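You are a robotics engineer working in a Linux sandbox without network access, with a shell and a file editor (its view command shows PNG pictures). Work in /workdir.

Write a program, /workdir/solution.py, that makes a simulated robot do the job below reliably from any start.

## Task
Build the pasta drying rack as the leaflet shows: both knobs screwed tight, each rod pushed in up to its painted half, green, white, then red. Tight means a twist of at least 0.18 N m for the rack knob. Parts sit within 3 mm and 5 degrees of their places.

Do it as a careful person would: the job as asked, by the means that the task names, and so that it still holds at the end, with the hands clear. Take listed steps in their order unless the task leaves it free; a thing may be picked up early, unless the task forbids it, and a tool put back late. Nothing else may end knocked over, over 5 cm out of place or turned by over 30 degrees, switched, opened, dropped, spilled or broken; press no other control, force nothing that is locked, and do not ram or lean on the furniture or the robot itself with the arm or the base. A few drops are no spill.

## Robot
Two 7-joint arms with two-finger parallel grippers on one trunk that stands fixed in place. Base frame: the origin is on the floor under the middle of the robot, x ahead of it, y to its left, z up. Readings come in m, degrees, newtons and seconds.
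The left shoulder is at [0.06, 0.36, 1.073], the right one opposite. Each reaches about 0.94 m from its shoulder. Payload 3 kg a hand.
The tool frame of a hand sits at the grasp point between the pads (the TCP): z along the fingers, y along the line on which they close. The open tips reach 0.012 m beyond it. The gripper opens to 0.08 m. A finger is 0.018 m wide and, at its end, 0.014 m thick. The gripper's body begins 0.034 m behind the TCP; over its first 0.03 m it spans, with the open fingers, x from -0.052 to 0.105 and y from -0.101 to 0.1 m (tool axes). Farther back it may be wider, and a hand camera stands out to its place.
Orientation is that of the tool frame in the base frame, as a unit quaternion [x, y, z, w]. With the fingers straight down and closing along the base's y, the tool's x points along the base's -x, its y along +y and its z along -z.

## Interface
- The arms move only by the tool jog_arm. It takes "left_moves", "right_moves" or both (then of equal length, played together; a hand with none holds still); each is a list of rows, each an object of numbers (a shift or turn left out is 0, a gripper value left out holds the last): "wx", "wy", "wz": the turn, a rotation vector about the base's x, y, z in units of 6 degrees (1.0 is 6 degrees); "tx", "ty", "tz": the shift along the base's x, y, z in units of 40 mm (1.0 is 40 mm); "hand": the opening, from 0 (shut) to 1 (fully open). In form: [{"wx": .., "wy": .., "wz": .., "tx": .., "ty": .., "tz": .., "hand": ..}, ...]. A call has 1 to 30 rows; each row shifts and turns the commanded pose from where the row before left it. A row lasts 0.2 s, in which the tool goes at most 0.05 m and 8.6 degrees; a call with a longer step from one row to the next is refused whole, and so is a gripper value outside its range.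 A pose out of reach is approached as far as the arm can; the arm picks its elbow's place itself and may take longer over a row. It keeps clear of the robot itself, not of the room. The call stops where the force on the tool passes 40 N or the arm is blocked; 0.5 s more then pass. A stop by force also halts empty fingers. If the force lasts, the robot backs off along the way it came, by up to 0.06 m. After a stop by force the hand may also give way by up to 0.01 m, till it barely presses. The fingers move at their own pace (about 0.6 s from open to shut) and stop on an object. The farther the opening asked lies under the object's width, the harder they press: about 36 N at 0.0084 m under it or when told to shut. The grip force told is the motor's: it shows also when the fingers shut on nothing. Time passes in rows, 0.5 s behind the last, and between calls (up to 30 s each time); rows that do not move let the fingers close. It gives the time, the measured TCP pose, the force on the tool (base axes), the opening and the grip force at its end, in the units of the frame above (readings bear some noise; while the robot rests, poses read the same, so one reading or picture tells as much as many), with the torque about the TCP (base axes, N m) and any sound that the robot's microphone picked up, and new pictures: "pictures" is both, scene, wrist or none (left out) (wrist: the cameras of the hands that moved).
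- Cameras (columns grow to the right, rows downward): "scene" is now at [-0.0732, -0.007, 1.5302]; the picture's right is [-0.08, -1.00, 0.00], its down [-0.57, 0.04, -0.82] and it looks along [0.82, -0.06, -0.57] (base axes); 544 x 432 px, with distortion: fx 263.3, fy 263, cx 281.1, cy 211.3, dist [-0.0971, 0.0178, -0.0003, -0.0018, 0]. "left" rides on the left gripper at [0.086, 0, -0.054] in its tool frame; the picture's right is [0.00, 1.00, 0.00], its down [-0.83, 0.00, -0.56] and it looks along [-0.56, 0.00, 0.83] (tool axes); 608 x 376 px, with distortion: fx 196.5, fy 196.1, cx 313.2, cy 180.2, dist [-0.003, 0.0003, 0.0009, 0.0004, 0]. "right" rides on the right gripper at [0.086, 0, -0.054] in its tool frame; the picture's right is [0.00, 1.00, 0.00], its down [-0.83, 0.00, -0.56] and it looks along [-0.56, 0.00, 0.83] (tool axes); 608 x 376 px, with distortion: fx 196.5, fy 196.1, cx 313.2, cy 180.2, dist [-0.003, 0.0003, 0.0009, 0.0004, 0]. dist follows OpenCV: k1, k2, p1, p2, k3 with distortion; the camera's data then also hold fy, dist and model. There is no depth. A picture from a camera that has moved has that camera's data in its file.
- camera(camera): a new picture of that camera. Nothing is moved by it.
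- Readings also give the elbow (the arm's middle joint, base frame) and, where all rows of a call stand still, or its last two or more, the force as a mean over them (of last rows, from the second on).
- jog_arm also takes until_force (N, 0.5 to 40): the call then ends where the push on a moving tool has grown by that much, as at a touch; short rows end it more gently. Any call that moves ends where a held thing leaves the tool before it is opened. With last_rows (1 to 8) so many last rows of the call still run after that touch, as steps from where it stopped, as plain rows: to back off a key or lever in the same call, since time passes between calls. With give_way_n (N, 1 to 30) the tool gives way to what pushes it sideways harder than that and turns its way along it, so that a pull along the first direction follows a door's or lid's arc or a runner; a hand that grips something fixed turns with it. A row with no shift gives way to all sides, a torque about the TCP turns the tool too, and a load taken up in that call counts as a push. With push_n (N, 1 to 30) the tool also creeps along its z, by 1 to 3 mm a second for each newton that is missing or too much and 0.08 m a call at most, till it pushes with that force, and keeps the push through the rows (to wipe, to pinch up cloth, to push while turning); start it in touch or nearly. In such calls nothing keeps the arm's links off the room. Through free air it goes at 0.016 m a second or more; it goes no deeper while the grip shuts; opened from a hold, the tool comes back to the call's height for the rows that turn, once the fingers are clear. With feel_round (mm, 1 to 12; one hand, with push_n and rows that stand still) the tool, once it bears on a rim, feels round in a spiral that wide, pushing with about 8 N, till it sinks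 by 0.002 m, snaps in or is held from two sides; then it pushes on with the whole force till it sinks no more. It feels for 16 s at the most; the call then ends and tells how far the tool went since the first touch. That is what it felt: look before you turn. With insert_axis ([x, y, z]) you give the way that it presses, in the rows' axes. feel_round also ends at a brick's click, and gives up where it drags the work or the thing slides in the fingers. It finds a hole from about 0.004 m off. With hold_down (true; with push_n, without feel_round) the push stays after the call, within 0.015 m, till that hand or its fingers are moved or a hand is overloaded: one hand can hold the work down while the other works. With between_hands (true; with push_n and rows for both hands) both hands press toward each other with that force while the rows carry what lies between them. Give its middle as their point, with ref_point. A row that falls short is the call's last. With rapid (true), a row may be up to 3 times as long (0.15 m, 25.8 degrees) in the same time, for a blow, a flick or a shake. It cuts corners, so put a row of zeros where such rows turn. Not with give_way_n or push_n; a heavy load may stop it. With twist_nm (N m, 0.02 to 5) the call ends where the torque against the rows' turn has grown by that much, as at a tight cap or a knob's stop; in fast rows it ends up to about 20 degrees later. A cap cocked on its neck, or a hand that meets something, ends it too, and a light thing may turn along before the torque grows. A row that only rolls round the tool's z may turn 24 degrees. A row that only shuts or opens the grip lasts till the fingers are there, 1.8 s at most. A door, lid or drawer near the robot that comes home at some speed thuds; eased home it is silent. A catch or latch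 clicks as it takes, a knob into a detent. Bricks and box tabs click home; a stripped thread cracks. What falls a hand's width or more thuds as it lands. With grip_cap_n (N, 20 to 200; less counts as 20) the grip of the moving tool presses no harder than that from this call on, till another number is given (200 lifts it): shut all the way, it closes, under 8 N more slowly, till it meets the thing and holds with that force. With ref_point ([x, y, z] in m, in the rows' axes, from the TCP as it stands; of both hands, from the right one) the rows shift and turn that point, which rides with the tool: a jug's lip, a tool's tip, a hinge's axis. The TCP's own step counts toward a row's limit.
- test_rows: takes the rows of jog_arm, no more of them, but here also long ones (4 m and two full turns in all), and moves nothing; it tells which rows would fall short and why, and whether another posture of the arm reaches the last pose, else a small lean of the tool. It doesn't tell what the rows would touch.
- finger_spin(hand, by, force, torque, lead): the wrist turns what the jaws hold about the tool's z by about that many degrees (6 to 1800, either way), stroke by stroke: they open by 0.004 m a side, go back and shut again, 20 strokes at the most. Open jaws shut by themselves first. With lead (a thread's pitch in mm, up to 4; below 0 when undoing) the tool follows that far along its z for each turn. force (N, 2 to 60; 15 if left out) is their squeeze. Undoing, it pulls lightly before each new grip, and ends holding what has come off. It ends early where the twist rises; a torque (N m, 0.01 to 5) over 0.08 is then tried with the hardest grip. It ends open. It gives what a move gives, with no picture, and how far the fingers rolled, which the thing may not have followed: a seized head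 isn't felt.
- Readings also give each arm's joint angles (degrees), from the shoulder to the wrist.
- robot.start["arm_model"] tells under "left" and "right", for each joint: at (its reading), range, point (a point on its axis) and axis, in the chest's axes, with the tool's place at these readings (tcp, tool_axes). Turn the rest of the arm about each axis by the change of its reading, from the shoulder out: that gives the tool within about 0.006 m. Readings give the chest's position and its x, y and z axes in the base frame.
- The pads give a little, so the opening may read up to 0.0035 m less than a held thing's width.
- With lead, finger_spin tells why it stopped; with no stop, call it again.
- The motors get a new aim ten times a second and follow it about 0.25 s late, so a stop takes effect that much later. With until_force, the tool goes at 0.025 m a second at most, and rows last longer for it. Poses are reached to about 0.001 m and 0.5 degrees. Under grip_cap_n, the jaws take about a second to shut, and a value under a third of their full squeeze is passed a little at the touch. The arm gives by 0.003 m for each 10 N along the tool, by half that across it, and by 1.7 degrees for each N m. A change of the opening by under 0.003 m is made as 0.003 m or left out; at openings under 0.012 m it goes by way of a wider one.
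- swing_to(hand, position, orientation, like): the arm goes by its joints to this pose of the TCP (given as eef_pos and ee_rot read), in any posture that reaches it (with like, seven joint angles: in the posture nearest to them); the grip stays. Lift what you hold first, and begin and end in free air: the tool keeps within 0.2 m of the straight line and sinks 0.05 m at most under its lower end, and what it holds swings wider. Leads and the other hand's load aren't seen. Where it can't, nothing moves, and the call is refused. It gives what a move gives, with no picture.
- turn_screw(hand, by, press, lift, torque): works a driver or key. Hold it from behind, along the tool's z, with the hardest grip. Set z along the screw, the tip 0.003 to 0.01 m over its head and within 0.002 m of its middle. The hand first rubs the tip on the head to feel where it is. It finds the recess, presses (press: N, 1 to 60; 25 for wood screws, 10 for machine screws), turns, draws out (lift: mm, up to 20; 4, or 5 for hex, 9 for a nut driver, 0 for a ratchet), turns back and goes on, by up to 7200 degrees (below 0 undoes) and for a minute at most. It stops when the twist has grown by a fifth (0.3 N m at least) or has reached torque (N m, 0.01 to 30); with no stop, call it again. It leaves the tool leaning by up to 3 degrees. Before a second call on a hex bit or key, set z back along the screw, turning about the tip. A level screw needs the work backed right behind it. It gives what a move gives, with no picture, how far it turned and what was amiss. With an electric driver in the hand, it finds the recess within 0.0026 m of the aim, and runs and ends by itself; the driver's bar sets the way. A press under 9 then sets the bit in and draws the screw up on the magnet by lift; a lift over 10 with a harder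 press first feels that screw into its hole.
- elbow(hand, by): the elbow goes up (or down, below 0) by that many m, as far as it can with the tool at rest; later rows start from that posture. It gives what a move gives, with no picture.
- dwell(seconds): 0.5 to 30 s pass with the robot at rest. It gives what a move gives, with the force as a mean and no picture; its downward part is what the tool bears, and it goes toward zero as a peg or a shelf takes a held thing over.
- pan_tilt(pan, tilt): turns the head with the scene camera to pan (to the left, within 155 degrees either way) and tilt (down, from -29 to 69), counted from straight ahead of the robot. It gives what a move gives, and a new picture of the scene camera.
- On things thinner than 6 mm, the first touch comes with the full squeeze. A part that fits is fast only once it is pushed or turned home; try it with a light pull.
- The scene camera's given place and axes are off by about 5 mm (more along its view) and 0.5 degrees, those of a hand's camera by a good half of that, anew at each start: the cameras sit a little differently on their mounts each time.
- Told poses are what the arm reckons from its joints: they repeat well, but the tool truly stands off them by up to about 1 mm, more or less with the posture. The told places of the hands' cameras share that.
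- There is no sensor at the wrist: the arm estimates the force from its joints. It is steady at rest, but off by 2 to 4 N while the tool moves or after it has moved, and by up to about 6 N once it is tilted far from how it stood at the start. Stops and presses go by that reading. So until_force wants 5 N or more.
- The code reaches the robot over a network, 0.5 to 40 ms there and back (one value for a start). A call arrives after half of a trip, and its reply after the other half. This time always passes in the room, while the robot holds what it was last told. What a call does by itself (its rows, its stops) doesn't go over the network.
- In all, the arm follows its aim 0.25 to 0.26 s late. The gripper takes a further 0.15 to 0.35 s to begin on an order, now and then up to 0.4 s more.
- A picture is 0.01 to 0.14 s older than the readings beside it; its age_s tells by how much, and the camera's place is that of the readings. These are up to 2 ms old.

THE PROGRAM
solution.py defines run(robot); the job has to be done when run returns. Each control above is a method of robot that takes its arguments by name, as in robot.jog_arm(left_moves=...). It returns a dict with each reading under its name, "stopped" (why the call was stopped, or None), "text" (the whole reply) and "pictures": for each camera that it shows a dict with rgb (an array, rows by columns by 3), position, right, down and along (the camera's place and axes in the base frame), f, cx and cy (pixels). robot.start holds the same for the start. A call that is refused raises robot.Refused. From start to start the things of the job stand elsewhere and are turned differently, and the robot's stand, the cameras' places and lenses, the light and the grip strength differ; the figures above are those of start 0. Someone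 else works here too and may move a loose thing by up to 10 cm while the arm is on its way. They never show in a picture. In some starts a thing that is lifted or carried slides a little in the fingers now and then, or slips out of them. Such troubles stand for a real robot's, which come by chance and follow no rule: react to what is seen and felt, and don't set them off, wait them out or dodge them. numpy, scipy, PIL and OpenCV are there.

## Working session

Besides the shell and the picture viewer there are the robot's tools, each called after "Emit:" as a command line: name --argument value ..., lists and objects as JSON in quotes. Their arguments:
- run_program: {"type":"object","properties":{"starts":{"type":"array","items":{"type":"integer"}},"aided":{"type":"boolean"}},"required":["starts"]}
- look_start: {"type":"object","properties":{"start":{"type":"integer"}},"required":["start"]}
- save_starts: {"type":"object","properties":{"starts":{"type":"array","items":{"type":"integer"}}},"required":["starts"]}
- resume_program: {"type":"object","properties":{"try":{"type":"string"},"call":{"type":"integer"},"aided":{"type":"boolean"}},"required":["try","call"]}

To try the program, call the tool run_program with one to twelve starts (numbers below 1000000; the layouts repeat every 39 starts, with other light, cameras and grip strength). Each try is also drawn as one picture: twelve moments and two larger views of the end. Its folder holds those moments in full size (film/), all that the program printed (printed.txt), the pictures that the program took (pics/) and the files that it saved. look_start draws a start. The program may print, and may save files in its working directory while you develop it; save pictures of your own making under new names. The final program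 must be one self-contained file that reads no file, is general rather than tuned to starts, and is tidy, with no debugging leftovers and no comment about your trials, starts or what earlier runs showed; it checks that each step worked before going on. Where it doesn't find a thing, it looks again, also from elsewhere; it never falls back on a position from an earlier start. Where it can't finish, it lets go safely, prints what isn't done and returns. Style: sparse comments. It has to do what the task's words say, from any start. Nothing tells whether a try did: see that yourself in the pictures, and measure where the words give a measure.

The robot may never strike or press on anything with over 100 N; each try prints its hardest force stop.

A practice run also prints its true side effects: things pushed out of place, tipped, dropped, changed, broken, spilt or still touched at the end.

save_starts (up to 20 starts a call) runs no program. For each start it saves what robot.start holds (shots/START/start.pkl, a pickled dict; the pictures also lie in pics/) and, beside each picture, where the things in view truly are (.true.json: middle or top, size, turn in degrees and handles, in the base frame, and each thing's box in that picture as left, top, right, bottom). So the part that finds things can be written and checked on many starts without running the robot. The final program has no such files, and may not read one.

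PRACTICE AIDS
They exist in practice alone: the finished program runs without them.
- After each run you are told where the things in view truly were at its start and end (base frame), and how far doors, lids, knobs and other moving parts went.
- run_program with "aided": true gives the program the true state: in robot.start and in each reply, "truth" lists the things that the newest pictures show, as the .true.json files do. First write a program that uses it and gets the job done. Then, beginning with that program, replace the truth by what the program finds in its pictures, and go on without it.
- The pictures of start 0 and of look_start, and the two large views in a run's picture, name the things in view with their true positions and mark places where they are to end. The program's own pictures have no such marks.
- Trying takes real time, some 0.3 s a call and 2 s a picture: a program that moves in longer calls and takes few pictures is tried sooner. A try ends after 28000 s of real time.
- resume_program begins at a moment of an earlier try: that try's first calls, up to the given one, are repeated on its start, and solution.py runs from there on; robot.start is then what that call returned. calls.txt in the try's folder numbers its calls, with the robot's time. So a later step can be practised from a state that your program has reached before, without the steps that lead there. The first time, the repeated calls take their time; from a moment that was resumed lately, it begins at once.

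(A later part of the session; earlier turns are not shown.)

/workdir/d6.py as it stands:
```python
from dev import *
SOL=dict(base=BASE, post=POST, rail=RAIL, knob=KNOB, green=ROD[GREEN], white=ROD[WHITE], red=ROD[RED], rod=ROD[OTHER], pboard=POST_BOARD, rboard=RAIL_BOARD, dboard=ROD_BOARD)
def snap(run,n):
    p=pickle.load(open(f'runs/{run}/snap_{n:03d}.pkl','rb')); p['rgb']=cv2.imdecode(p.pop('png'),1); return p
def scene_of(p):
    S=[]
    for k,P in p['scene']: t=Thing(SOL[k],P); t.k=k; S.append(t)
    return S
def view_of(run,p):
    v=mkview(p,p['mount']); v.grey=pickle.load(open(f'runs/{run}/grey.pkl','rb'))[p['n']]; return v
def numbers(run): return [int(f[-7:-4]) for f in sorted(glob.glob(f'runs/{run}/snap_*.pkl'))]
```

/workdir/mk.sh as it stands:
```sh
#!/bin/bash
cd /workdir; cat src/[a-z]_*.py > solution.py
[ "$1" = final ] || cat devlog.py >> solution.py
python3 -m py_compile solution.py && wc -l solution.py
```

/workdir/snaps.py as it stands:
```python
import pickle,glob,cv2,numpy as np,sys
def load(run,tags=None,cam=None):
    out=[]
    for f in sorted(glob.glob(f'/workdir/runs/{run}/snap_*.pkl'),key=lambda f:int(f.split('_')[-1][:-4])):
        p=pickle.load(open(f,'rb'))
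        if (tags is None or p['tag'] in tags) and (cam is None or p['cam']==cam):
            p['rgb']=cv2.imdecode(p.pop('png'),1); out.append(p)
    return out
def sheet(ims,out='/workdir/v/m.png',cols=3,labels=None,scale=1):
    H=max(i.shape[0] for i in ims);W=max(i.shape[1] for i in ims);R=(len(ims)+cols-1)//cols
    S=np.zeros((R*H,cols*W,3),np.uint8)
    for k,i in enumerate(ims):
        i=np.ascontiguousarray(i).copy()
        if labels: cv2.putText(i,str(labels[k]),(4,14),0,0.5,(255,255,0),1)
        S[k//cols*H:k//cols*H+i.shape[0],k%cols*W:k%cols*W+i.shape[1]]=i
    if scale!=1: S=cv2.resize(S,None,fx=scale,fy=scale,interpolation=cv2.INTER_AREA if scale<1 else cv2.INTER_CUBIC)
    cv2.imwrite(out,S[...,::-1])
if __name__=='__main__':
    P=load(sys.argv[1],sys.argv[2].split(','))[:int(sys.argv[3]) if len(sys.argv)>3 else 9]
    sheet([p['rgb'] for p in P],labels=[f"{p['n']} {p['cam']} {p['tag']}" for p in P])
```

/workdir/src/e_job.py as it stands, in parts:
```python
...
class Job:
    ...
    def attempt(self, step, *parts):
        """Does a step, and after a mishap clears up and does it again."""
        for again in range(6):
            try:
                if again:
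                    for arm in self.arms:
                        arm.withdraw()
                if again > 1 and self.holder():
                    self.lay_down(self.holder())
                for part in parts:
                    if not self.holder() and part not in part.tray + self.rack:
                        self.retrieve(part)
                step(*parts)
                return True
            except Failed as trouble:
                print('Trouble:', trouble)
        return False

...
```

```bash
cd /workdir && ls runs/028_start218/pics | grep png | tr '\n' ' '; echo; awk '{print $4}' runs/028_start206/calls.txt | sort | uniq -c | sort -rn | head -5; tail -1 runs/028_start206/calls.txt; ls runs/028_start206/pics | grep png | tr '\n' ' '
```

```text
000_left.png 000_right.png 000_scene.png 004_left.png 006_right.png 010_left.png 013_right.png 017_right.png 021_left.png 026_left.png 030_left.png 041_left.png 046_left.png 052_left.png 059_left.png 061_right.png 072_left.png 076_left.png 082_left.png 096_left.png 099_left.png 106_left.png 113_left.png 126_left.png 129_left.png 136_left.png 143_left.png 155_left.png 159_left.png 165_left.png 172_left.png 183_left.png 186_left.png 192_left.png 199_left.png 210_left.png 213_left.png 
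   3288 test_rows
    414 jog_arm
    129 dwell
    129 camera
      2 swing_to
3962 1915.9 s jog_arm
000_left.png 000_right.png 000_scene.png 004_left.png 006_right.png 010_left.png 013_right.png 017_right.png 021_left.png 026_left.png 030_left.png 036_left.png 044_left.png 046_right.png 057_left.png 062_left.png 068_left.png 075_left.png 077_right.png 087_left.png 092_left.png 098_left.png 104_left.png 106_right.png 1176_left.png 1179_left.png 117_left.png 1188_left.png 122_left.png 138_left.png 142_left.png 151_left.png 2317_left.png 2320_left.png 2328_left.png 3456_left.png 3459_left.png 3467_left.png 3533_left.png 3543_left.png 3552_left.png 3555_left.png 3558_left.png 3562_left.png 3571_left.png 3573_right.png 3581_right.png 3652_right.png 3656_left.png 3660_left.png 3670_left.png 3672_right.png 3680_left.png 3750_left.png 3754_right.png 3757_right.png 3762_right.png 3769_right.png 3771_left.png 3774_right.png 3776_right.png 3778_left.png 3785_right.png 3788_right.png 3791_right.png 3796_right.png 3802_right.png 3804_left.png 3807_right.png 3809_left.png 3812_right.png 3814_right.png 3816_left.png 3823_right.png 3826_right.png 3829_right.png 3835_right.png 3841_right.png 3843_left.png 3846_right.png 3848_left.png 3851_right.png 3853_right.png 3855_left.png 3862_right.png 3865_right.png 3868_right.png 3873_right.png 3879_right.png 3881_left.png 3884_right.png 3886_right.png 3888_left.png 3895_right.png 3898_right.png 3901_right.png 3907_right.png 3913_right.png 3915_left.png 3918_right.png 3920_right.png 3922_left.png 3929_right.png 3932_right.png 3935_right.png 3940_right.png 3946_right.png 3948_left.png 3951_right.png 3953_left.png 3956_right.png 3958_right.png 3960_left.png 3967_right.png 3970_right.png 3974_right.png 3979_right.png 3985_right.png 3987_left.png 3990_right.png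 3992_left.png 3995_right.png 3997_right.png 3999_left.png 4006_right.png 4010_left.png 4013_left.png 4016_left.png 4019_left.png 4023_right.png 4026_right.png 4029_right.png 
```

```bash
cd /workdir && python3 -c "
import cv2,numpy as np
def sheet(d,names,out):
    im=[cv2.imread(f'runs/{d}/pics/{n}.png') for n in names]
    rows=[np.hstack(im[i:i+2]) for i in range(0,len(im),2)]
    cv2.imwrite(out,np.vstack(rows))
sheet('028_start218',['076_left','082_left','096_left','099_left','106_left','113_left'],'/tmp/a.png')
sheet('028_start206',['138_left','142_left','151_left','3456_left','3467_left','3533_left'],'/tmp/b.png')
"; awk '$4!="test_rows"{print} $4=="test_rows"{n++; if(n%300==0)print}' runs/028_start206/calls.txt | sed -n 100,185p | tr '\n' ';'
```

```text
100 142.2 s dwell;101 142.2 s camera;102 144.8 s jog_arm;103 146.5 s jog_arm;104 148.0 s jog_arm;105 149.6 s jog_arm;106 151.4 s jog_arm;107 152.5 s jog_arm;108 153.5 s jog_arm;109 157.0 s jog_arm;110 158.5 s jog_arm;111 159.6 s jog_arm;112 160.7 s jog_arm;113 163.7 s jog_arm;114 164.7 s dwell;115 164.7 s camera;116 167.8 s jog_arm;117 168.9 s dwell;118 168.9 s camera;120 183.9 s jog_arm;121 184.8 s jog_arm;122 197.1 s jog_arm;123 199.1 s jog_arm;124 200.1 s dwell;125 200.2 s camera;126 204.7 s jog_arm;425 270.5 s test_rows;725 325.7 s test_rows;1025 381.4 s test_rows;1129 404.7 s jog_arm;1130 405.6 s jog_arm;1131 408.1 s jog_arm;1132 408.8 s jog_arm;1133 410.0 s jog_arm;1134 410.9 s jog_arm;1135 413.5 s jog_arm;1136 414.5 s dwell;1137 414.5 s camera;1138 416.9 s jog_arm;1139 417.9 s dwell;1140 418.0 s camera;1142 432.6 s jog_arm;1143 433.4 s jog_arm;1144 445.6 s jog_arm;1145 447.5 s jog_arm;1146 448.6 s dwell;1147 448.6 s camera;1148 453.2 s jog_arm;1344 499.9 s test_rows;1644 551.9 s test_rows;1944 609.6 s test_rows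;2244 665.5 s test_rows;2260 672.3 s jog_arm;2261 673.2 s jog_arm;2262 675.7 s jog_arm;2263 676.4 s jog_arm;2264 677.6 s jog_arm;2265 678.5 s jog_arm;2266 681.1 s jog_arm;2267 682.1 s dwell;2268 682.1 s camera;2269 684.5 s jog_arm;2270 685.5 s dwell;2271 685.6 s camera;2273 700.2 s jog_arm;2274 701.1 s jog_arm;2275 714.1 s jog_arm;2276 716.1 s jog_arm;2277 717.1 s dwell;2278 717.2 s camera;2279 722.5 s jog_arm;2563 783.2 s test_rows;2863 838.7 s test_rows;3163 897.7 s test_rows;3392 944.7 s jog_arm;3393 945.8 s jog_arm;3394 948.3 s jog_arm;3395 951.5 s swing_to;3396 952.2 s jog_arm;3397 953.4 s jog_arm;3398 954.3 s jog_arm;3399 957.1 s jog_arm;3400 958.1 s dwell;3401 958.1 s camera;3402 960.6 s jog_arm;3403 961.7 s dwell;
```

View /tmp/a.png

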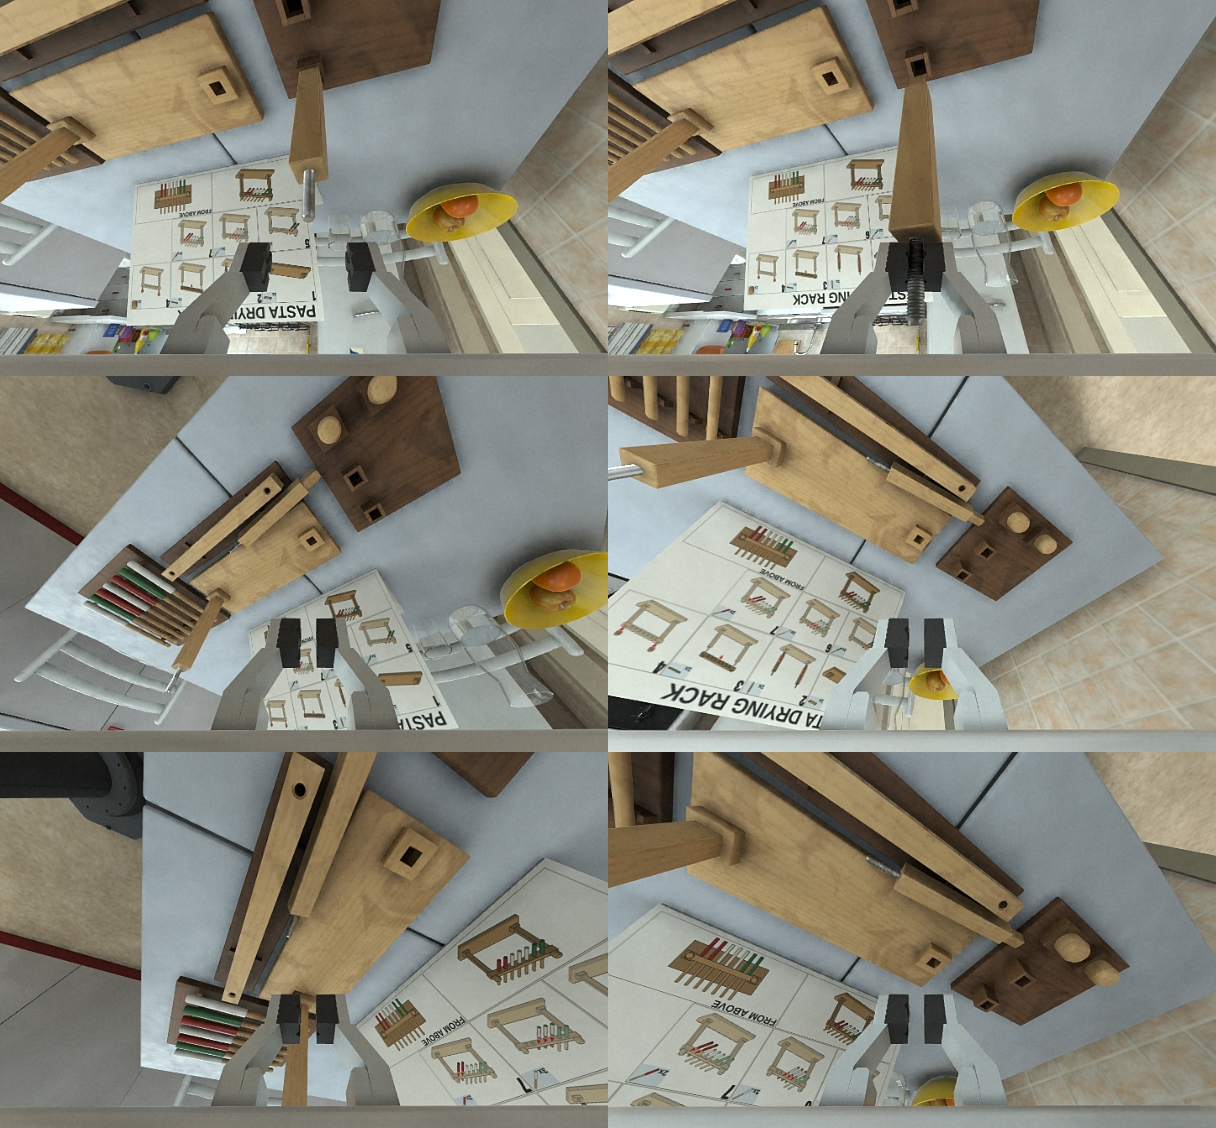

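View /tmp/b.png

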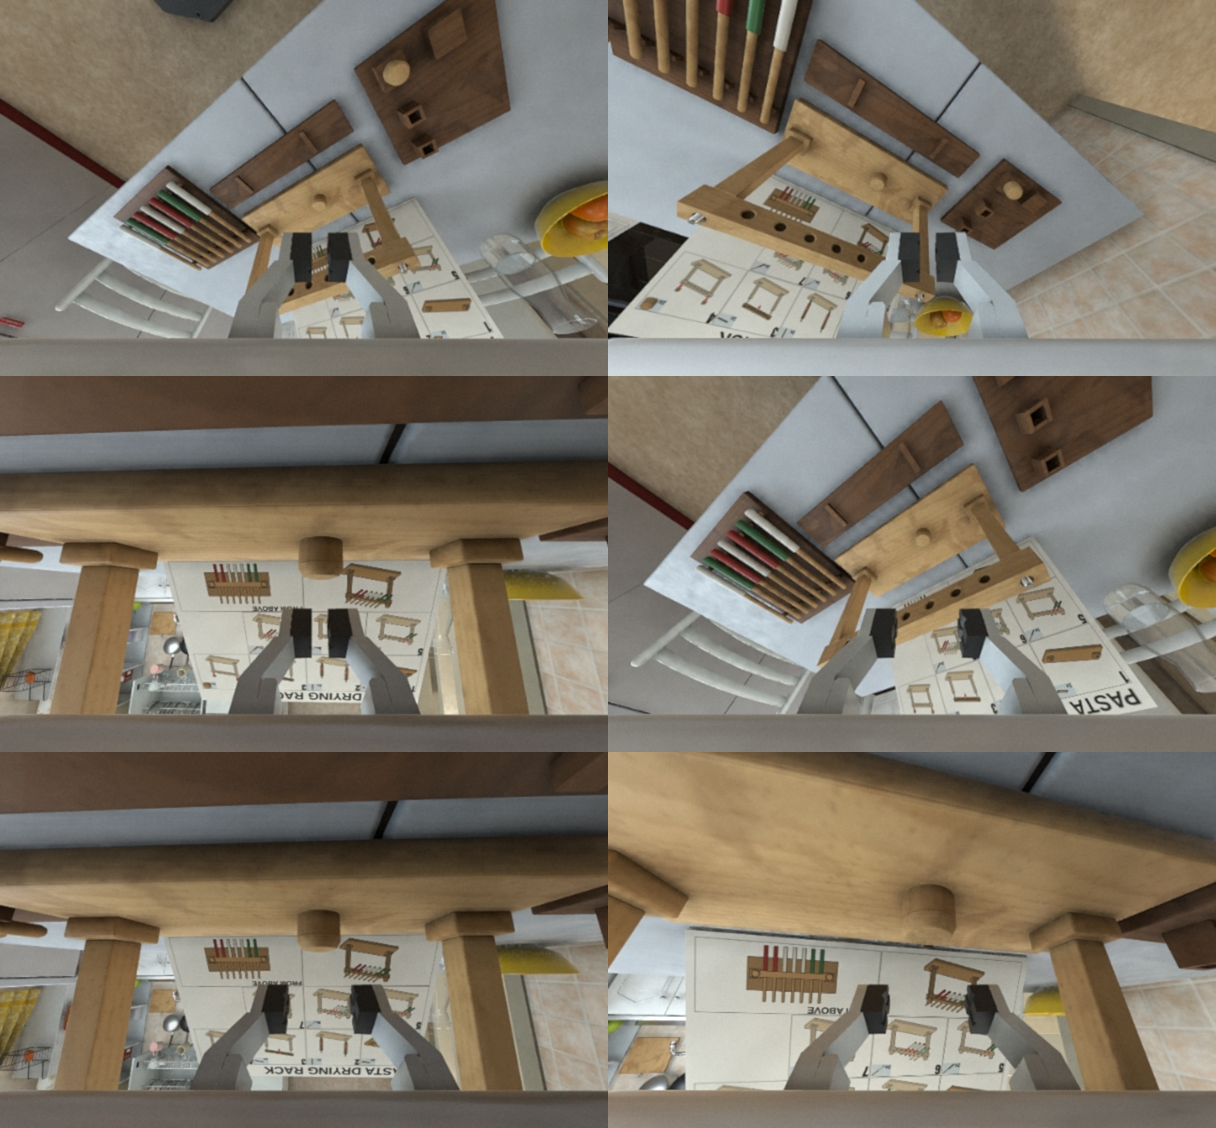

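```bash
cd /workdir && cat mkdrop2.py; cat plan5.txt; echo; cat m2.py; cat lf.sh; cat ed.py; cat runs/028_start218/pics/106_left.json; python3 -c "import mujoco" ; python3 -c "import pybullet"
```

```text
# dev only: opens the fingers at the n-th row of a part's carry, to practise the recovery
import pickle,sys,subprocess
plan=eval(open(sys.argv[1]).read())
key={}
for i,v in plan.items():
    d=pickle.load(open(f'shots/{i}/start.pkl','rb')); key[tuple(d['left_eef_pos'])]=v
subprocess.run(['./mk.sh'])
open('solution.py','a').write('''
PLAN=%r
def drop_build(self):
    what,index,N=PLAN[tuple(self.robot.start['left_eef_pos'])]
    assert self.attempt(self.survey)
    part=dict(post=self.posts,knob=self.knobs,rail=[self.rail],rod=self.rods)[what][index]
    class Done(Exception): pass
    jog=Arm.jog; count=[0]
    def dropping(arm,rows,**o):
        if arm.held is part and count[0]>=0:
            if count[0]+len(rows)>=N:
                k=N-count[0]; count[0]=-1; jog(arm,rows[:k],**o); arm.aim=arm.pose; say('DROP at',fm(place(part.pose)*1000,0))
                arm.held=None; jog(arm,[{'hand':min(arm.opening+0.012,0.08)/0.08}]+[{}]*3); jog(arm,[{'hand':0}]); raise Failed('let go on purpose')
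            count[0]+=len(rows)
        return jog(arm,rows,**o)
    Arm.jog=dropping
    gap=Job.knob_gap
    def kg(job,arm,k):
        gap(job,arm,k); raise Done
    Job.knob_gap=kg
    _plan=Job.plan_retrieval
    def plan(job,p):
        say('PLANNING',error(p),'z',fm(p.pose[:3,2],2))
        t0=time.process_time(); r=_plan(job,p); arm,pose,hold,way,target=r
        say('PLAN %%.0fs'%%(time.process_time()-t0),arm.name,'hold',fm(place(hold)*1000,0),fm(hold[:3,2],2),'tool z',fm((pose@hold)[:3,2],2),'x',fm((pose@hold)[:3,0],2),'to',None if target is None else fm(place(target)*1000,0)); return r
    Job.plan_retrieval=plan
    try:
        for name,*step in list(self.steps())[1:]:
            if ('rod' in name or 'knob' in name) and step[-1] is not part: continue
            ok=self.attempt(*step)
            if step[-1] is part or not ok: print(what,'DONE' if ok else 'GAVE UP',name); break
    except Done: print(what,'recovered')
    for a in self.arms: a.withdraw()
Job.build=drop_build
'''%key)
{0:('post',0,11),1:('post',1,14),2:('post',0,16),7:('post',1,9),4:('rail',0,8),5:('rail',0,13),6:('knob',0,12),8:('knob',1,14),10:('knob',0,17),3:('rod',0,10),11:('rod',3,14),9:('rod',6,17)}

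from mock import *
Mock.test_rows=lambda s,**k:{'text':'every row is in reach'}
rng=np.random.default_rng(int(sys.argv[3]) if len(sys.argv)>3 else 0)
what=sys.argv[1]; res=collections.Counter()
for trial in range(int(sys.argv[2])):
    i=int(rng.integers(39)); m=Mock(i); j=Job(m); m.job=j
    for k in ('left','right'): m.st[k+'_joint angles']=[0]*7
    j.survey(); j.draw_base_near()
    order=j.posts+[j.rail]+j.knobs+j.rods
    part=rng.choice(dict(post=j.posts,rail=[j.rail],knob=j.knobs,rod=j.rods)[what])
    for p in order[:order.index(part)]: p.pose=p.goal; j.regroup(p,j.rack)
    j.regroup(part)
    while True:
        f=rng.random(); c=place(part.home)*(1-f)+place(part.goal)*f+rng.normal(size=3)*.05; c[0]-=0.05*rng.random()
        li=int(rng.integers(2)) if what in('rail',) else (0 if what!='knob' else int(rng.random()<.75)); ok=False
        yaw=rng.uniform(0,360) if what in('post','knob') else rng.normal()*30
        for fl in (0,BOARD_TOP,BASE_TOP,0.03,0.04,0.052):
            part.pose=move(c[0],c[1],TABLE+fl+.001)@turn(Z,yaw)@part.kind.lies[li]
            if not any(part.meets(o) for o in j.scene if o is not part): ok=True; break
        if ok and (fl<0.025 or what!='knob'): break
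    out=f'{i} lie{li} at{(c[:2]-place(j.base.pose)[:2]).round(2)} fl{fl} yaw{yaw:.0f}:'; r='loop'
    for _ in range(3):
        t0=time.time()
        try: arm,pose,hold,way,target=j.plan_retrieval(part)
        except Failed: out+=' NO %.0fs'%(time.time()-t0); r='no'; break
        end=part.goal if target is None else target
        dest='seat' if target is None else 'home' if np.allclose(target,part.home) else 'spot'
        tl=lambda T:'%.0f%s'%(np.degrees(np.arccos(np.clip(-T[2,2],-1,1))),'u' if T[2,0]>.05 else 'd' if T[2,0]<-.05 else '')
        out+=f' {arm.name[0]} {tl(pose@hold)}->{dest} {tl(end@hold)} {time.time()-t0:.0f}s;'
        if dest!='spot': r='ok%d'%_; break
        part.pose=target
    res[r]+=1; print(out)
print(res)
#!/bin/bash
# lf.sh rundir maxlines : log after first FAILED, compact
n=$(grep -n "FAILED" runs/$1/log.txt | head -1 | cut -d: -f1)
tail -n +$n runs/$1/log.txt | grep -v "look_down \[\|^[0-9]* look \| drop_build \[" | awk '/^      fit/{ if (prevfit) {cnt++; last=$0; next} prevfit=1; print; next} { if (cnt) print "      (+" cnt ")" last; cnt=0; prevfit=0; print}' | sed -E -e 's/ q \[[^]]*\]//' -e 's/stopped in row ([0-9]+) \((left|right) hand\): /STOP\1 /' -e 's/ Tz [^ ]+//' -e 's/ e \[[^]]*\] \[[^]]*\]//' -e 's/the force on the tool changed by as much as was asked.*/force/' -e 's/drop_build\///' -e 's/  +/ /g' | cut -c1-${3:-130} | head -${2:-40}
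def sub(path, a, b):
    path='/workdir/src/'+path; s=open(path).read(); assert s.count(a)==1,(path,a,s.count(a)); open(path,'w').write(s.replace(a,b))
def between(path, a, b, new):
    path='/workdir/src/'+path; s=open(path).read(); i=s.index(a); j=s.index(b,i) if b else len(s); open(path,'w').write(s[:i]+new+s[j:])
{"position": [0.7332, 0.2699, 1.0076], "right": [0.8932, 0.4496, 0.0032], "down": [0.3692, -0.7375, 0.5655], "along": [0.2567, -0.5039, -0.8248], "f": 196.5, "cx": 313.2, "cy": 180.2, "fy": 196.1, "dist": [-0.003, 0.0003, 0.0009, 0.0004, 0], "model": "radial", "age_s": 0.041}Traceback (most recent call last):
  File "<string>", line 1, in <module>
    import pybullet
ModuleNotFoundError: No module named 'pybullet'
```

```bash
cd /workdir && cat dev.py; cat z1.py; for d in runs/025_*; do echo $d $(tr '\n' '|' < $d/printed.txt | sed 's/Trouble: //g' | cut -c1-260); done
```

```text
import glob,pickle,json,sys,time
src=''.join(open(f).read() for f in sorted(glob.glob('/workdir/src/[a-z]_*.py')))
exec(compile(src,'solution','exec'))
np.set_printoptions(precision=2, suppress=True, linewidth=200)
from snaps import load,sheet
def true_things(truth):
    out={}
    for t in truth:
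        n=t['name']; c=np.array(t['centre']); R=turn(Z,t['yaw']+90); s=None
        if n=='pasta rack base': s,dz=BASE,None
        elif n=='post board': s,dz=POST_BOARD,None
        elif n=='rail board': s,dz=RAIL_BOARD,None
        elif n=='rod board': s,dz=ROD_BOARD,None
        elif n=='rack post': s,dz=POST,-0.1145
        elif n=='rack rail': s,dz=RAIL,0
        elif n=='rack knob': s,dz=KNOB,-0.0135
        elif 'drying rod' in n: s,dz=ROD[dict(green=GREEN,white=WHITE,red=RED)[n.split()[0]]],0; R=R@turn(Y,90-t['tilt'])
        if s is None: continue
        if dz is None: c[2]=TABLE
        else: c[2]+=dz
        th=Thing(s,move(c)@R); th.name=n; th.true=th.pose.copy(); out.setdefault(n.replace('pasta ','').replace('rack ','').replace(' drying rod',''),[]).append(th)
    return out
def flat(T): return [t for v in T.values() for t in v]
def shot(i,cam):
    d=pickle.load(open(f'/workdir/shots/{i}/start.pkl','rb')); p=dict(d['pictures'][cam]); p['cam']=cam; p['state']=d
    p['truth']=json.load(open(f'/workdir/shots/{i}/pics/000_{cam}.true.json'))['things']; return p
GREY=np.array([140,143,150],np.float32)
def draw(view,things,scene,z=2,box=None):
    im=cv2.resize(np.clip(view.image,0,255).astype(np.uint8),None,fx=z,fy=z,interpolation=cv2.INTER_CUBIC)
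    for t in things:
        e=Edges(view,t,scene,3)
        if not len(e.points): continue
        best=e.score[:,3:10].max(1)
        for p,b,c in zip(e.pixels,best,e.clear):
            cv2.circle(im,tuple(np.rint(((p+.5)*z-.5)*16).astype(int)),14,((0,255,0) if b>0.2 else (255,0,0)) if c else ((0,200,255) if b>0.2 else (255,0,255)),-1,cv2.LINE_AA,4)
    return im if box is None else im[box[1]*z:box[3]*z,box[0]*z:box[2]*z]
def tool(st,h):
    P=move(st[h+'_eef_pos']); P[:3,:3]=Rotation.from_quat(st[h+'_ee_rot']).as_matrix(); return P
def delta(a,b):
    d=inverse(a)@b; return np.r_[d[:3,3]*1000,Rotation.from_matrix(d[:3,:3]).as_rotvec(degrees=True)]
NOM=np.eye(4); NOM[:3]=[[0,-0.8267,-0.5626,0.086],[1,0,0,0],[0,-0.5626,0.8267,-0.054]]
def mkview(p,mount=None,scene=(),grey=None):
    h=p['cam']; st=p['state']; hands=[Thing(gripper(st[k+'_opening']),tool(st,k)) for k in (h,'left' if h=='right' else 'right')]
    v=View(p,tool(st,h)@(NOM if mount is None else mount),hands,scene,[] if grey is None else grey); v.tool=tool(st,h); v.h=h; v.truth=p['truth']; return v
def mount_of(v): return inverse(v.tool)@v.pose
# offline test of spot() on recorded drops: z1.py [filter] ; uses src
from d6 import *
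from multiprocessing import Pool
KIND=dict(post=POST_KIND,knob=KNOB_KIND,rail=RAIL_KIND,green=ROD_KIND,white=ROD_KIND,red=ROD_KIND)
def setup(c):
    run=c['run']; p,q=(snap(run,n) for n in c['n']); S=scene_of(q); part=S[c['index']]; part.kind=KIND[part.k]; part.__class__=Part
    views=[view_of(run,p),view_of(run,q)]
    j=Job.__new__(Job); j.scene=S; j.base=S[0]; j.boards=[t for t in S if 'board' in t.k]
    part.pose=move(0.3,0,1.2)
    return j,views,part
def axis_tilt(part):
    a=part.pose[:3,0] if part.k in('green','white','red') else part.pose[:3,2]
    return np.degrees(np.arccos(a[2]))
def one(c):
    j,views,part=setup(c); t0=time.process_time()
    sh=j.spot(views,part,move(c["spot"][0],c["spot"][1],1.0),0.2); j.why="0 %.2f"%sh; found=True
    x=c['true']; e=(apply(part.pose,Z*dict(post=0.1145,knob=0.0135).get(part.k,0))-x['centre'])*1000
    d=norm((np.array(x['centre'])-c['spot'])[:2]); t=axis_tilt(part); dt=abs(t-x['tilt'])
    if part.k=='rail': dt=min(abs(t-x['tilt']),abs(180-t-x['tilt']))
    res='miss' if not found else 'FALSE' if norm(e)>15 else 'tilt' if dt>20 else 'ok'
    if res=='miss' and d>0.19: res='far'
    return res,'%s:%d %s d%.2f t%d %s e%.0f dt%.0f s%s %.0fs'%(c['run'].replace('_start',':'),c['n'][0],part.k,d,x['tilt'],res,norm(e),dt,getattr(j,'why',''),time.process_time()-t0)
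if __name__=='__main__':
    C=pickle.load(open('cases.pkl','rb'))
    if len(sys.argv)>1: C=[c for c in C if any(k in '%s:%d'%(c['run'].replace('_start',':'),c['n'][0]) for k in sys.argv[1:])]
    with Pool(2) as P: R=P.map(one,C,1)
    print(collections.Counter(r for r,_ in R))
    open('z1.txt','w').write('\n'.join(l for r,l in R))
    for r,l in R:
        pass
runs/025_start0 let go on purpose|post DONE right post|
runs/025_start1 let go on purpose|post DONE left post|
runs/025_start10 let go on purpose|a knob is not on its stud|a part lies where it cannot be taken|a part lies where it cannot be taken|a part lies where it cannot be taken|a part lies where it cannot be taken|knob GAVE UP right knob|
runs/025_start11 let go on purpose|rod DONE rod 4|
runs/025_start2 let go on purpose|post DONE right post|
runs/025_start3 let go on purpose|rod DONE rod 1|
runs/025_start4 let go on purpose|rail DONE rail|
runs/025_start5 let go on purpose|rail DONE rail|
runs/025_start6 let go on purpose|knob recovered|
runs/025_start7 let go on purpose|a part lies where it cannot be taken|a part lies where it cannot be taken|a part lies where it cannot be taken|a part lies where it cannot be taken|a part lies where it cannot be taken|post GAVE UP left post|
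runs/025_start8 let go on purpose|a part lies where it cannot be taken|a part lies where it cannot be taken|a part lies where it cannot be taken|a part lies where it cannot be taken|a part lies where it cannot be taken|knob GAVE UP left knob|
runs/025_start9 let go on purpose|rod DONE rod 7|
```

```bash
cd /workdir && python3 -c "
import mujoco; print(mujoco.__version__)"; cat mock.py; cat d6.py | head -40
```

```text
3.10.0
from dev import *
import collections
def box(lo,hi,d=0.012):
    g=np.stack(np.meshgrid(*[np.linspace(a,b,max(2,int((b-a)/d)+1)) for a,b in zip(lo,hi)],indexing='ij'),-1).reshape(-1,3)
    return g[((g==lo)|(g==hi)).any(1)]
BODY=np.vstack([box((-.052,-.101,-.11),(.036,.101,-.034)),box((.036,-.03,-.085),(.105,.03,-.034)),box((-.05,-.05,-.26),(.05,.05,-.11),.02)])
def fingers(o): return np.vstack([box((-.009,min(s*o/2,s*(o/2+.014)),-.007),(.009,max(s*o/2,s*(o/2+.014)),.012),.006) for s in(-1,1)]+[box((-.009,min(s*(o/2+.008),s*(o/2+.03)),-.034),(.009,max(s*(o/2+.008),s*(o/2+.03)),-.022),.008) for s in(-1,1)])
def dist(t,P):
    L=apply(inverse(t.pose),P); d=9
    for s in t.solids:
        if norm(L-s.centre).min()>s.radius+0.03: continue
        d=min(d,(L@s.planes[:,:3].T+s.planes[:,3]).max(1).min())
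    return d
def label(t):
    for k,v in dict(base=BASE,post=POST,rail=RAIL,knob=KNOB,g=ROD[GREEN],w=ROD[WHITE],r=ROD[RED],pb=POST_BOARD,rb=RAIL_BOARD,db=ROD_BOARD).items():
        if t.solids is v: return k
class Mock:
    class Refused(Exception): pass
    def __init__(s,i):
        s.start=pickle.load(open(f'shots/{i}/start.pkl','rb')); s.st={k:v for k,v in s.start.items() if k!='pictures'}; s.t=0; s.pics=0; s.n=0
        s.P={h:tool(s.st,h) for h in('left','right')}; s.W={}
        s.T={}
        for c in ('scene','left','right'):
            for k,v in true_things(json.load(open(f'shots/{i}/pics/000_{c}.true.json'))['things']).items():
                if len(v)>len(s.T.get(k,[])): s.T[k]=v
    def where(s):
        f=sys._getframe(2);o=[]
        while f:
            if isinstance(f.f_locals.get('self'),Job) and f.f_code.co_name not in('attempt','build'): o.append('%s:%d'%(f.f_code.co_name,f.f_lineno))
            f=f.f_back
        return '<'.join(o[:2]) if o else 'end'
    def warn(s,k,v): s.W[k]=min(s.W.get(k,9),v)
    def jog_arm(s,**kw):
        h='left' if 'left_moves' in kw else 'right'; arm=getattr(s.job,h); rows=kw[h+'_moves']; assert 1<=len(rows)<=30; stop=None; w=s.where(); s.n+=1; s.t+=.5
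        if 'until_force' in kw:
            tot=sum(np.array([r['tx'],r['ty'],r['tz']]) for r in rows)*0.04; tot-=unit(tot)*0.005
            rows=[dict(zip(('tx','ty','tz'),tot/0.04/len(rows)))]*len(rows); stop='asked'
        for r in rows:
            d=np.array([r.get(k,0) for k in('tx','ty','tz')])*.04; a=np.array([r.get(k,0) for k in('wx','wy','wz')])*6; m=3 if kw.get('rapid') else 1
            assert norm(d)<=.05*m and norm(a)<=8.6*m,(w,r)
            s.t+=1.2 if len(r)==1 else .2
            P=s.P[h]; s.P[h]=P=move(place(P)+d)@turn(a)@move(-place(P))@P
            if 'hand' in r:
                o=r['hand']*.08
                if o==0:
                    t=min([t for t in s.job.scene if t not in s.job.boards],key=lambda t:dist(t,place(P)[None])); o=dict(base=.039,post=.0073,rail=.026,knob=.031).get(label(t),.014)
                s.st[h+'_opening']=o
            sp=arm.spare(P)
            if sp<0.004: s.warn((w,'reach'),sp)
            if s.job.rods[0].solids is ROD[OTHER]: continue
            B=apply(P,BODY); F=apply(P,fingers(s.st[h+'_opening']))
            if B[:,2].min()<TABLE+.012: s.warn((w,'table'),B[:,2].min()-TABLE)
            o='left' if h=='right' else 'right'
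            dd=norm(B[::7,None]-apply(s.P[o],BODY[::7])).min()
            if dd<0.05: s.warn((w,'other hand'),dd)
            H=None
            if arm.held: H=apply(P@arm.grip,np.vstack([np.linspace(q.edges[:,0],q.edges[:,1],8).reshape(-1,3) for q in arm.held.solids]))
            for t in s.job.scene:
                if t is arm.held: continue
                x=dist(t,B)
                if x<0.008: s.warn((w,'body',label(t)),x)
                x=dist(t,F)
                if x<0.002 and dist(t,place(P)[None])>0.003: s.warn((w,'finger',label(t)),x)
                if H is not None:
                    x=dist(t,H)
                    if x<0.006: s.warn((w,'held '+label(arm.held),label(t)),x)
        s.st=dict(s.st); s.st[h+'_eef_pos']=place(s.P[h]); s.st[h+'_ee_rot']=Rotation.from_matrix(s.P[h][:3,:3]).as_quat(); s.st['stopped']=stop; s.st['text']=stop or ''
        return s.st
def look(self): self.job.robot.pics+=1; self.job.robot.t+=1; return None
def mfit(views,things,scene,freedoms,*a,**k):
    if len(things)==1 and things[0].solids is KNOB and freedoms[0].spreads[2]==0.004 and freedoms[0].spreads[3]==0:
        k=things[0]; k.n=getattr(k,'n',0)+1; k.pose=raised(k.pose,THREAD_LENGTH/2*(1 if k.n==1 else -1))
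    return 1.0
def mfind(self,views,g,*a):
    T=self.robot.T; rail=T['rail'][0].pose
    if g[0].solids is BASE: p=move(rail[0,3]+.138,rail[1,3],TABLE)
    elif g[0].solids is RAIL_BOARD: p=move(rail[0,3],rail[1,3],TABLE)
    elif g[0].solids is POST_BOARD: p=raised(min(T['post'],key=lambda t:t.pose[0,3]).pose,0)@move(-HOLDERS[0][0],-HOLDERS[0][1],0); p[2,3]=TABLE
    else: p=sorted(T['white'],key=lambda t:t.pose[1,3])[1].pose.copy(); p=level(p); p[2,3]=TABLE
    carry_along(g,p); return True
def mread(self,views):
    for r,c in zip(self.rods,(WHITE,GREEN,RED,WHITE,RED,GREEN,WHITE)): r.solids=ROD[c]
    self.rods.sort(key=lambda rod: (ROD_ORDER.index(rod.solids[0].colour), -rod.pose[1, 3]))
    for hole,rod in enumerate(self.rods): rod.seat=move(0,(3-hole)*HOLE_PITCH,RAIL_HEIGHT)
G=Job.survey.__globals__; G['fit']=mfit; Arm.look=look; Job.find=mfind; Job.read_rods=mread; Job.keep_mounts=staticmethod(lambda s:None); Freedom.shift=lambda s,x:None
if __name__=='__main__':
    ALL=collections.defaultdict(list)
    for i in map(int,sys.argv[1:]):
        m=Mock(i); j=Job(m); m.job=j; j.build(); print('%d: %ds %dc %dp;'%(i,m.t,m.n,m.pics),end=' ',flush=True)
        for k,v in m.W.items(): ALL[k].append((round(v*1000),i))
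    print()
    for k,v in sorted(ALL.items()): print(*k,len(v),sorted(v)[:3])
from dev import *
SOL=dict(base=BASE, post=POST, rail=RAIL, knob=KNOB, green=ROD[GREEN], white=ROD[WHITE], red=ROD[RED], rod=ROD[OTHER], pboard=POST_BOARD, rboard=RAIL_BOARD, dboard=ROD_BOARD)
def snap(run,n):
    p=pickle.load(open(f'runs/{run}/snap_{n:03d}.pkl','rb')); p['rgb']=cv2.imdecode(p.pop('png'),1); return p
def scene_of(p):
    S=[]
    for k,P in p['scene']: t=Thing(SOL[k],P); t.k=k; S.append(t)
    return S
def view_of(run,p):
    v=mkview(p,p['mount']); v.grey=pickle.load(open(f'runs/{run}/grey.pkl','rb'))[p['n']]; return v
def numbers(run): return [int(f[-7:-4]) for f in sorted(glob.glob(f'runs/{run}/snap_*.pkl'))]
```

```bash
cd /workdir && python3 - <<'E'
import json
seen={}
for c in ('scene','left','right'):
    for t in json.load(open(f'shots/0/pics/000_{c}.true.json'))['things']:
        seen.setdefault((t['name'],tuple(t['centre'])),t)
for k,t in seen.items(): print(k, t.get('size'), t.get('yaw'), t.get('tilt'))
E
ls runs/028_start206/pics | grep png | sed -n 1,3p; python3 -c "
import cv2,numpy as np
d='runs/028_start206/pics/'
im=[cv2.imread(d+n+'.png') for n in ('3967_right','3970_right','3974_right','4026_right')]
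cv2.imwrite('/tmp/a.png',np.vstack([np.hstack(im[:2]),np.hstack(im[2:])]))"
```

```text
('rack post', (0.739, 0.298, 0.89)) [0.024, 0.024, 0.229] -90.0 0
('rack post', (0.811, 0.298, 0.89)) [0.024, 0.024, 0.229] -90.0 0
('rack rail', (0.682, 0.033, 0.797)) [0.315, 0.026, 0.03] -90.0 0
('green drying rod', (0.715, -0.21, 0.79)) [0.015, 0.015, 0.236] -91.0 90
('green drying rod', (0.712, -0.352, 0.79)) [0.015, 0.015, 0.236] -91.0 90
('white drying rod', (0.715, -0.174, 0.79)) [0.015, 0.015, 0.236] -91.0 90
('white drying rod', (0.714, -0.282, 0.79)) [0.015, 0.015, 0.236] -91.0 90
('white drying rod', (0.712, -0.39, 0.79)) [0.015, 0.015, 0.236] -91.0 90
('red drying rod', (0.714, -0.246, 0.79)) [0.015, 0.015, 0.236] -91.0 90
('red drying rod', (0.713, -0.318, 0.79)) [0.015, 0.015, 0.236] -91.0 90
('rack knob', (0.66, 0.378, 0.807)) [0.032, 0.032, 0.027] -90.0 0
('rack knob', (0.66, 0.298, 0.807)) [0.032, 0.032, 0.027] -90.0 0
('rail board', (0.682, 0.033, 0.771)) [0.34, 0.07, 0.022] -90.0 0
('pasta rack base', (0.82, 0.033, 0.779)) [0.34, 0.14, 0.038] -90.0 0
('post board', (0.735, 0.353, 0.783)) [0.2, 0.22, 0.047] -90.0 0
('rod board', (0.714, -0.281, 0.774)) [0.242, 0.29, 0.028] -91.0 0
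000_left.png
000_right.png
000_scene.png
```

View /tmp/a.png

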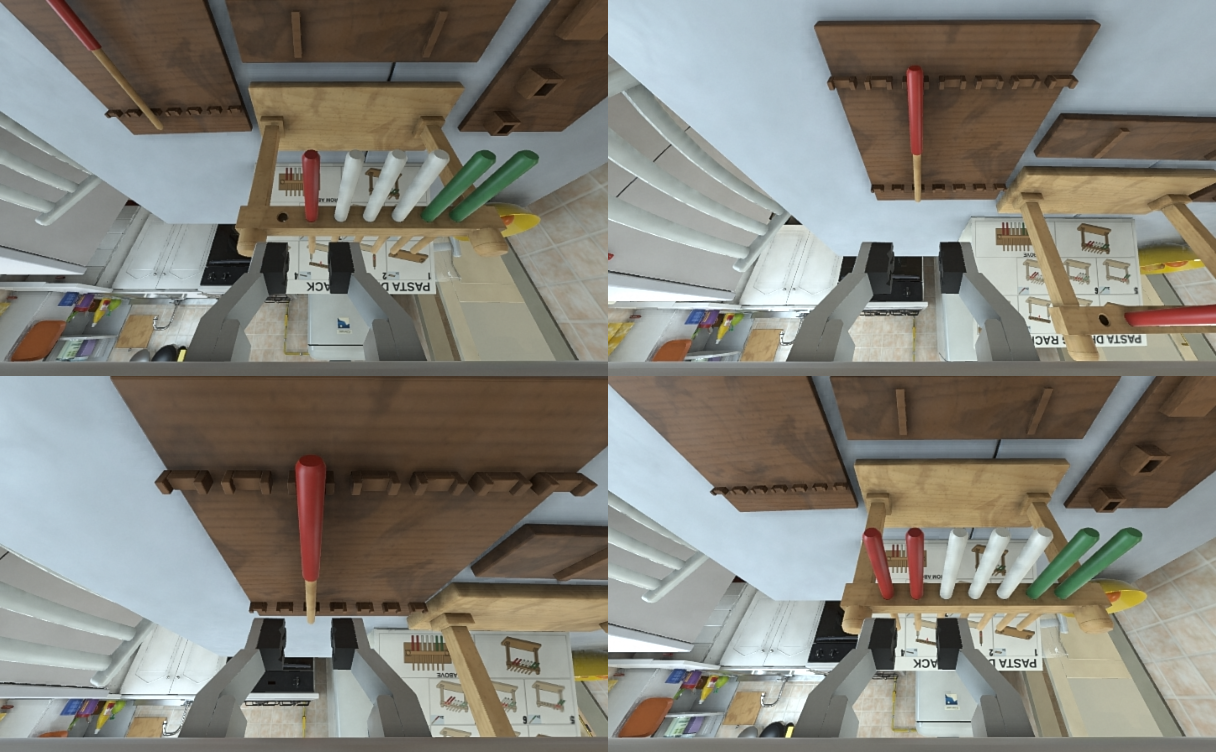

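```bash
cd /workdir && python3 - <<'E'
import json,numpy as np
np.set_printoptions(precision=3,suppress=True)
def hit(n,px,z=None,x=None):
    c=json.load(open(f'runs/028_start206/pics/{n}.json'))
    r=np.array(c['along'])+(px[0]-c['cx'])/c['f']*np.array(c['right'])+(px[1]-c['cy'])/c['fy']*np.array(c['down'])
    p=np.array(c['position']); return p+r*((z-p[2])/r[2] if z else (x-p[0])/r[0])
n='3970_right'
print('board corners',[hit(n,(a-608,b),.773) for a,b in ((815,24),(1101,24),(874,197),(1002,197))])
print('cradles',[hit(n,(a-608,b),.788) for a,b in ((943,80),(943,88),(961,84),(951,187),(951,192))])
n='4026_right'
print('rail board',[hit(n,(a-608,b-376),.773) for a,b in ((843,438),(1087,438))])
print('ribs',[hit(n,(a-608,b-376),.782) for a,b in ((897,391),(904,391),(899,436),(905,436),(1045,390),(1051,390),(1030,433),(1036,433))])
print('base',[hit(n,(a-608,b-376),.781) for a,b in ((855,466),(1067,466))])
n='3970_right'
print('leaflet foot',[hit(n,(a-608,b),.76) for a,b in ((969,219),(1150,219))])
print('table far',[hit(n,(a-608,b),.76) for a,b in ((885,255),(790,222))])
E
python3 -c "
import cv2,numpy as np
im=[cv2.resize(cv2.imread(f'/workdir/shots/{i}/pics/000_scene.png')[90:270,110:430],None,fx=2,fy=2,interpolation=cv2.INTER_CUBIC) for i in (0,7,11,23)]
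cv2.imwrite('/tmp/a.png',np.vstack([np.hstack(im[:2]),np.hstack(im[2:])]))"
```

```text
board corners [array([ 0.561, -0.407,  0.773]), array([ 0.553, -0.168,  0.773]), array([ 0.843, -0.403,  0.773]), array([ 0.837, -0.146,  0.773])]
cradles [array([ 0.597, -0.296,  0.788]), array([ 0.605, -0.295,  0.788]), array([ 0.6  , -0.278,  0.788]), array([ 0.781, -0.26 ,  0.788]), array([ 0.797, -0.257,  0.788])]
rail board [array([ 0.715, -0.147,  0.773]), array([0.716, 0.207, 0.773])]
ribs [array([ 0.659, -0.062,  0.782]), array([ 0.659, -0.054,  0.782]), array([ 0.709, -0.064,  0.782]), array([ 0.709, -0.056,  0.782]), array([0.659, 0.114, 0.782]), array([0.659, 0.121, 0.782]), array([0.706, 0.117, 0.782]), array([0.706, 0.125, 0.782])]
base [array([ 0.753, -0.138,  0.781]), array([0.754, 0.197, 0.781])]
leaflet foot [array([ 0.972, -0.18 ,  0.76 ]), array([0.962, 0.301, 0.76 ])]
table far [array([ 1.321, -0.438,  0.76 ]), array([ 1.001, -0.651,  0.76 ])]
```

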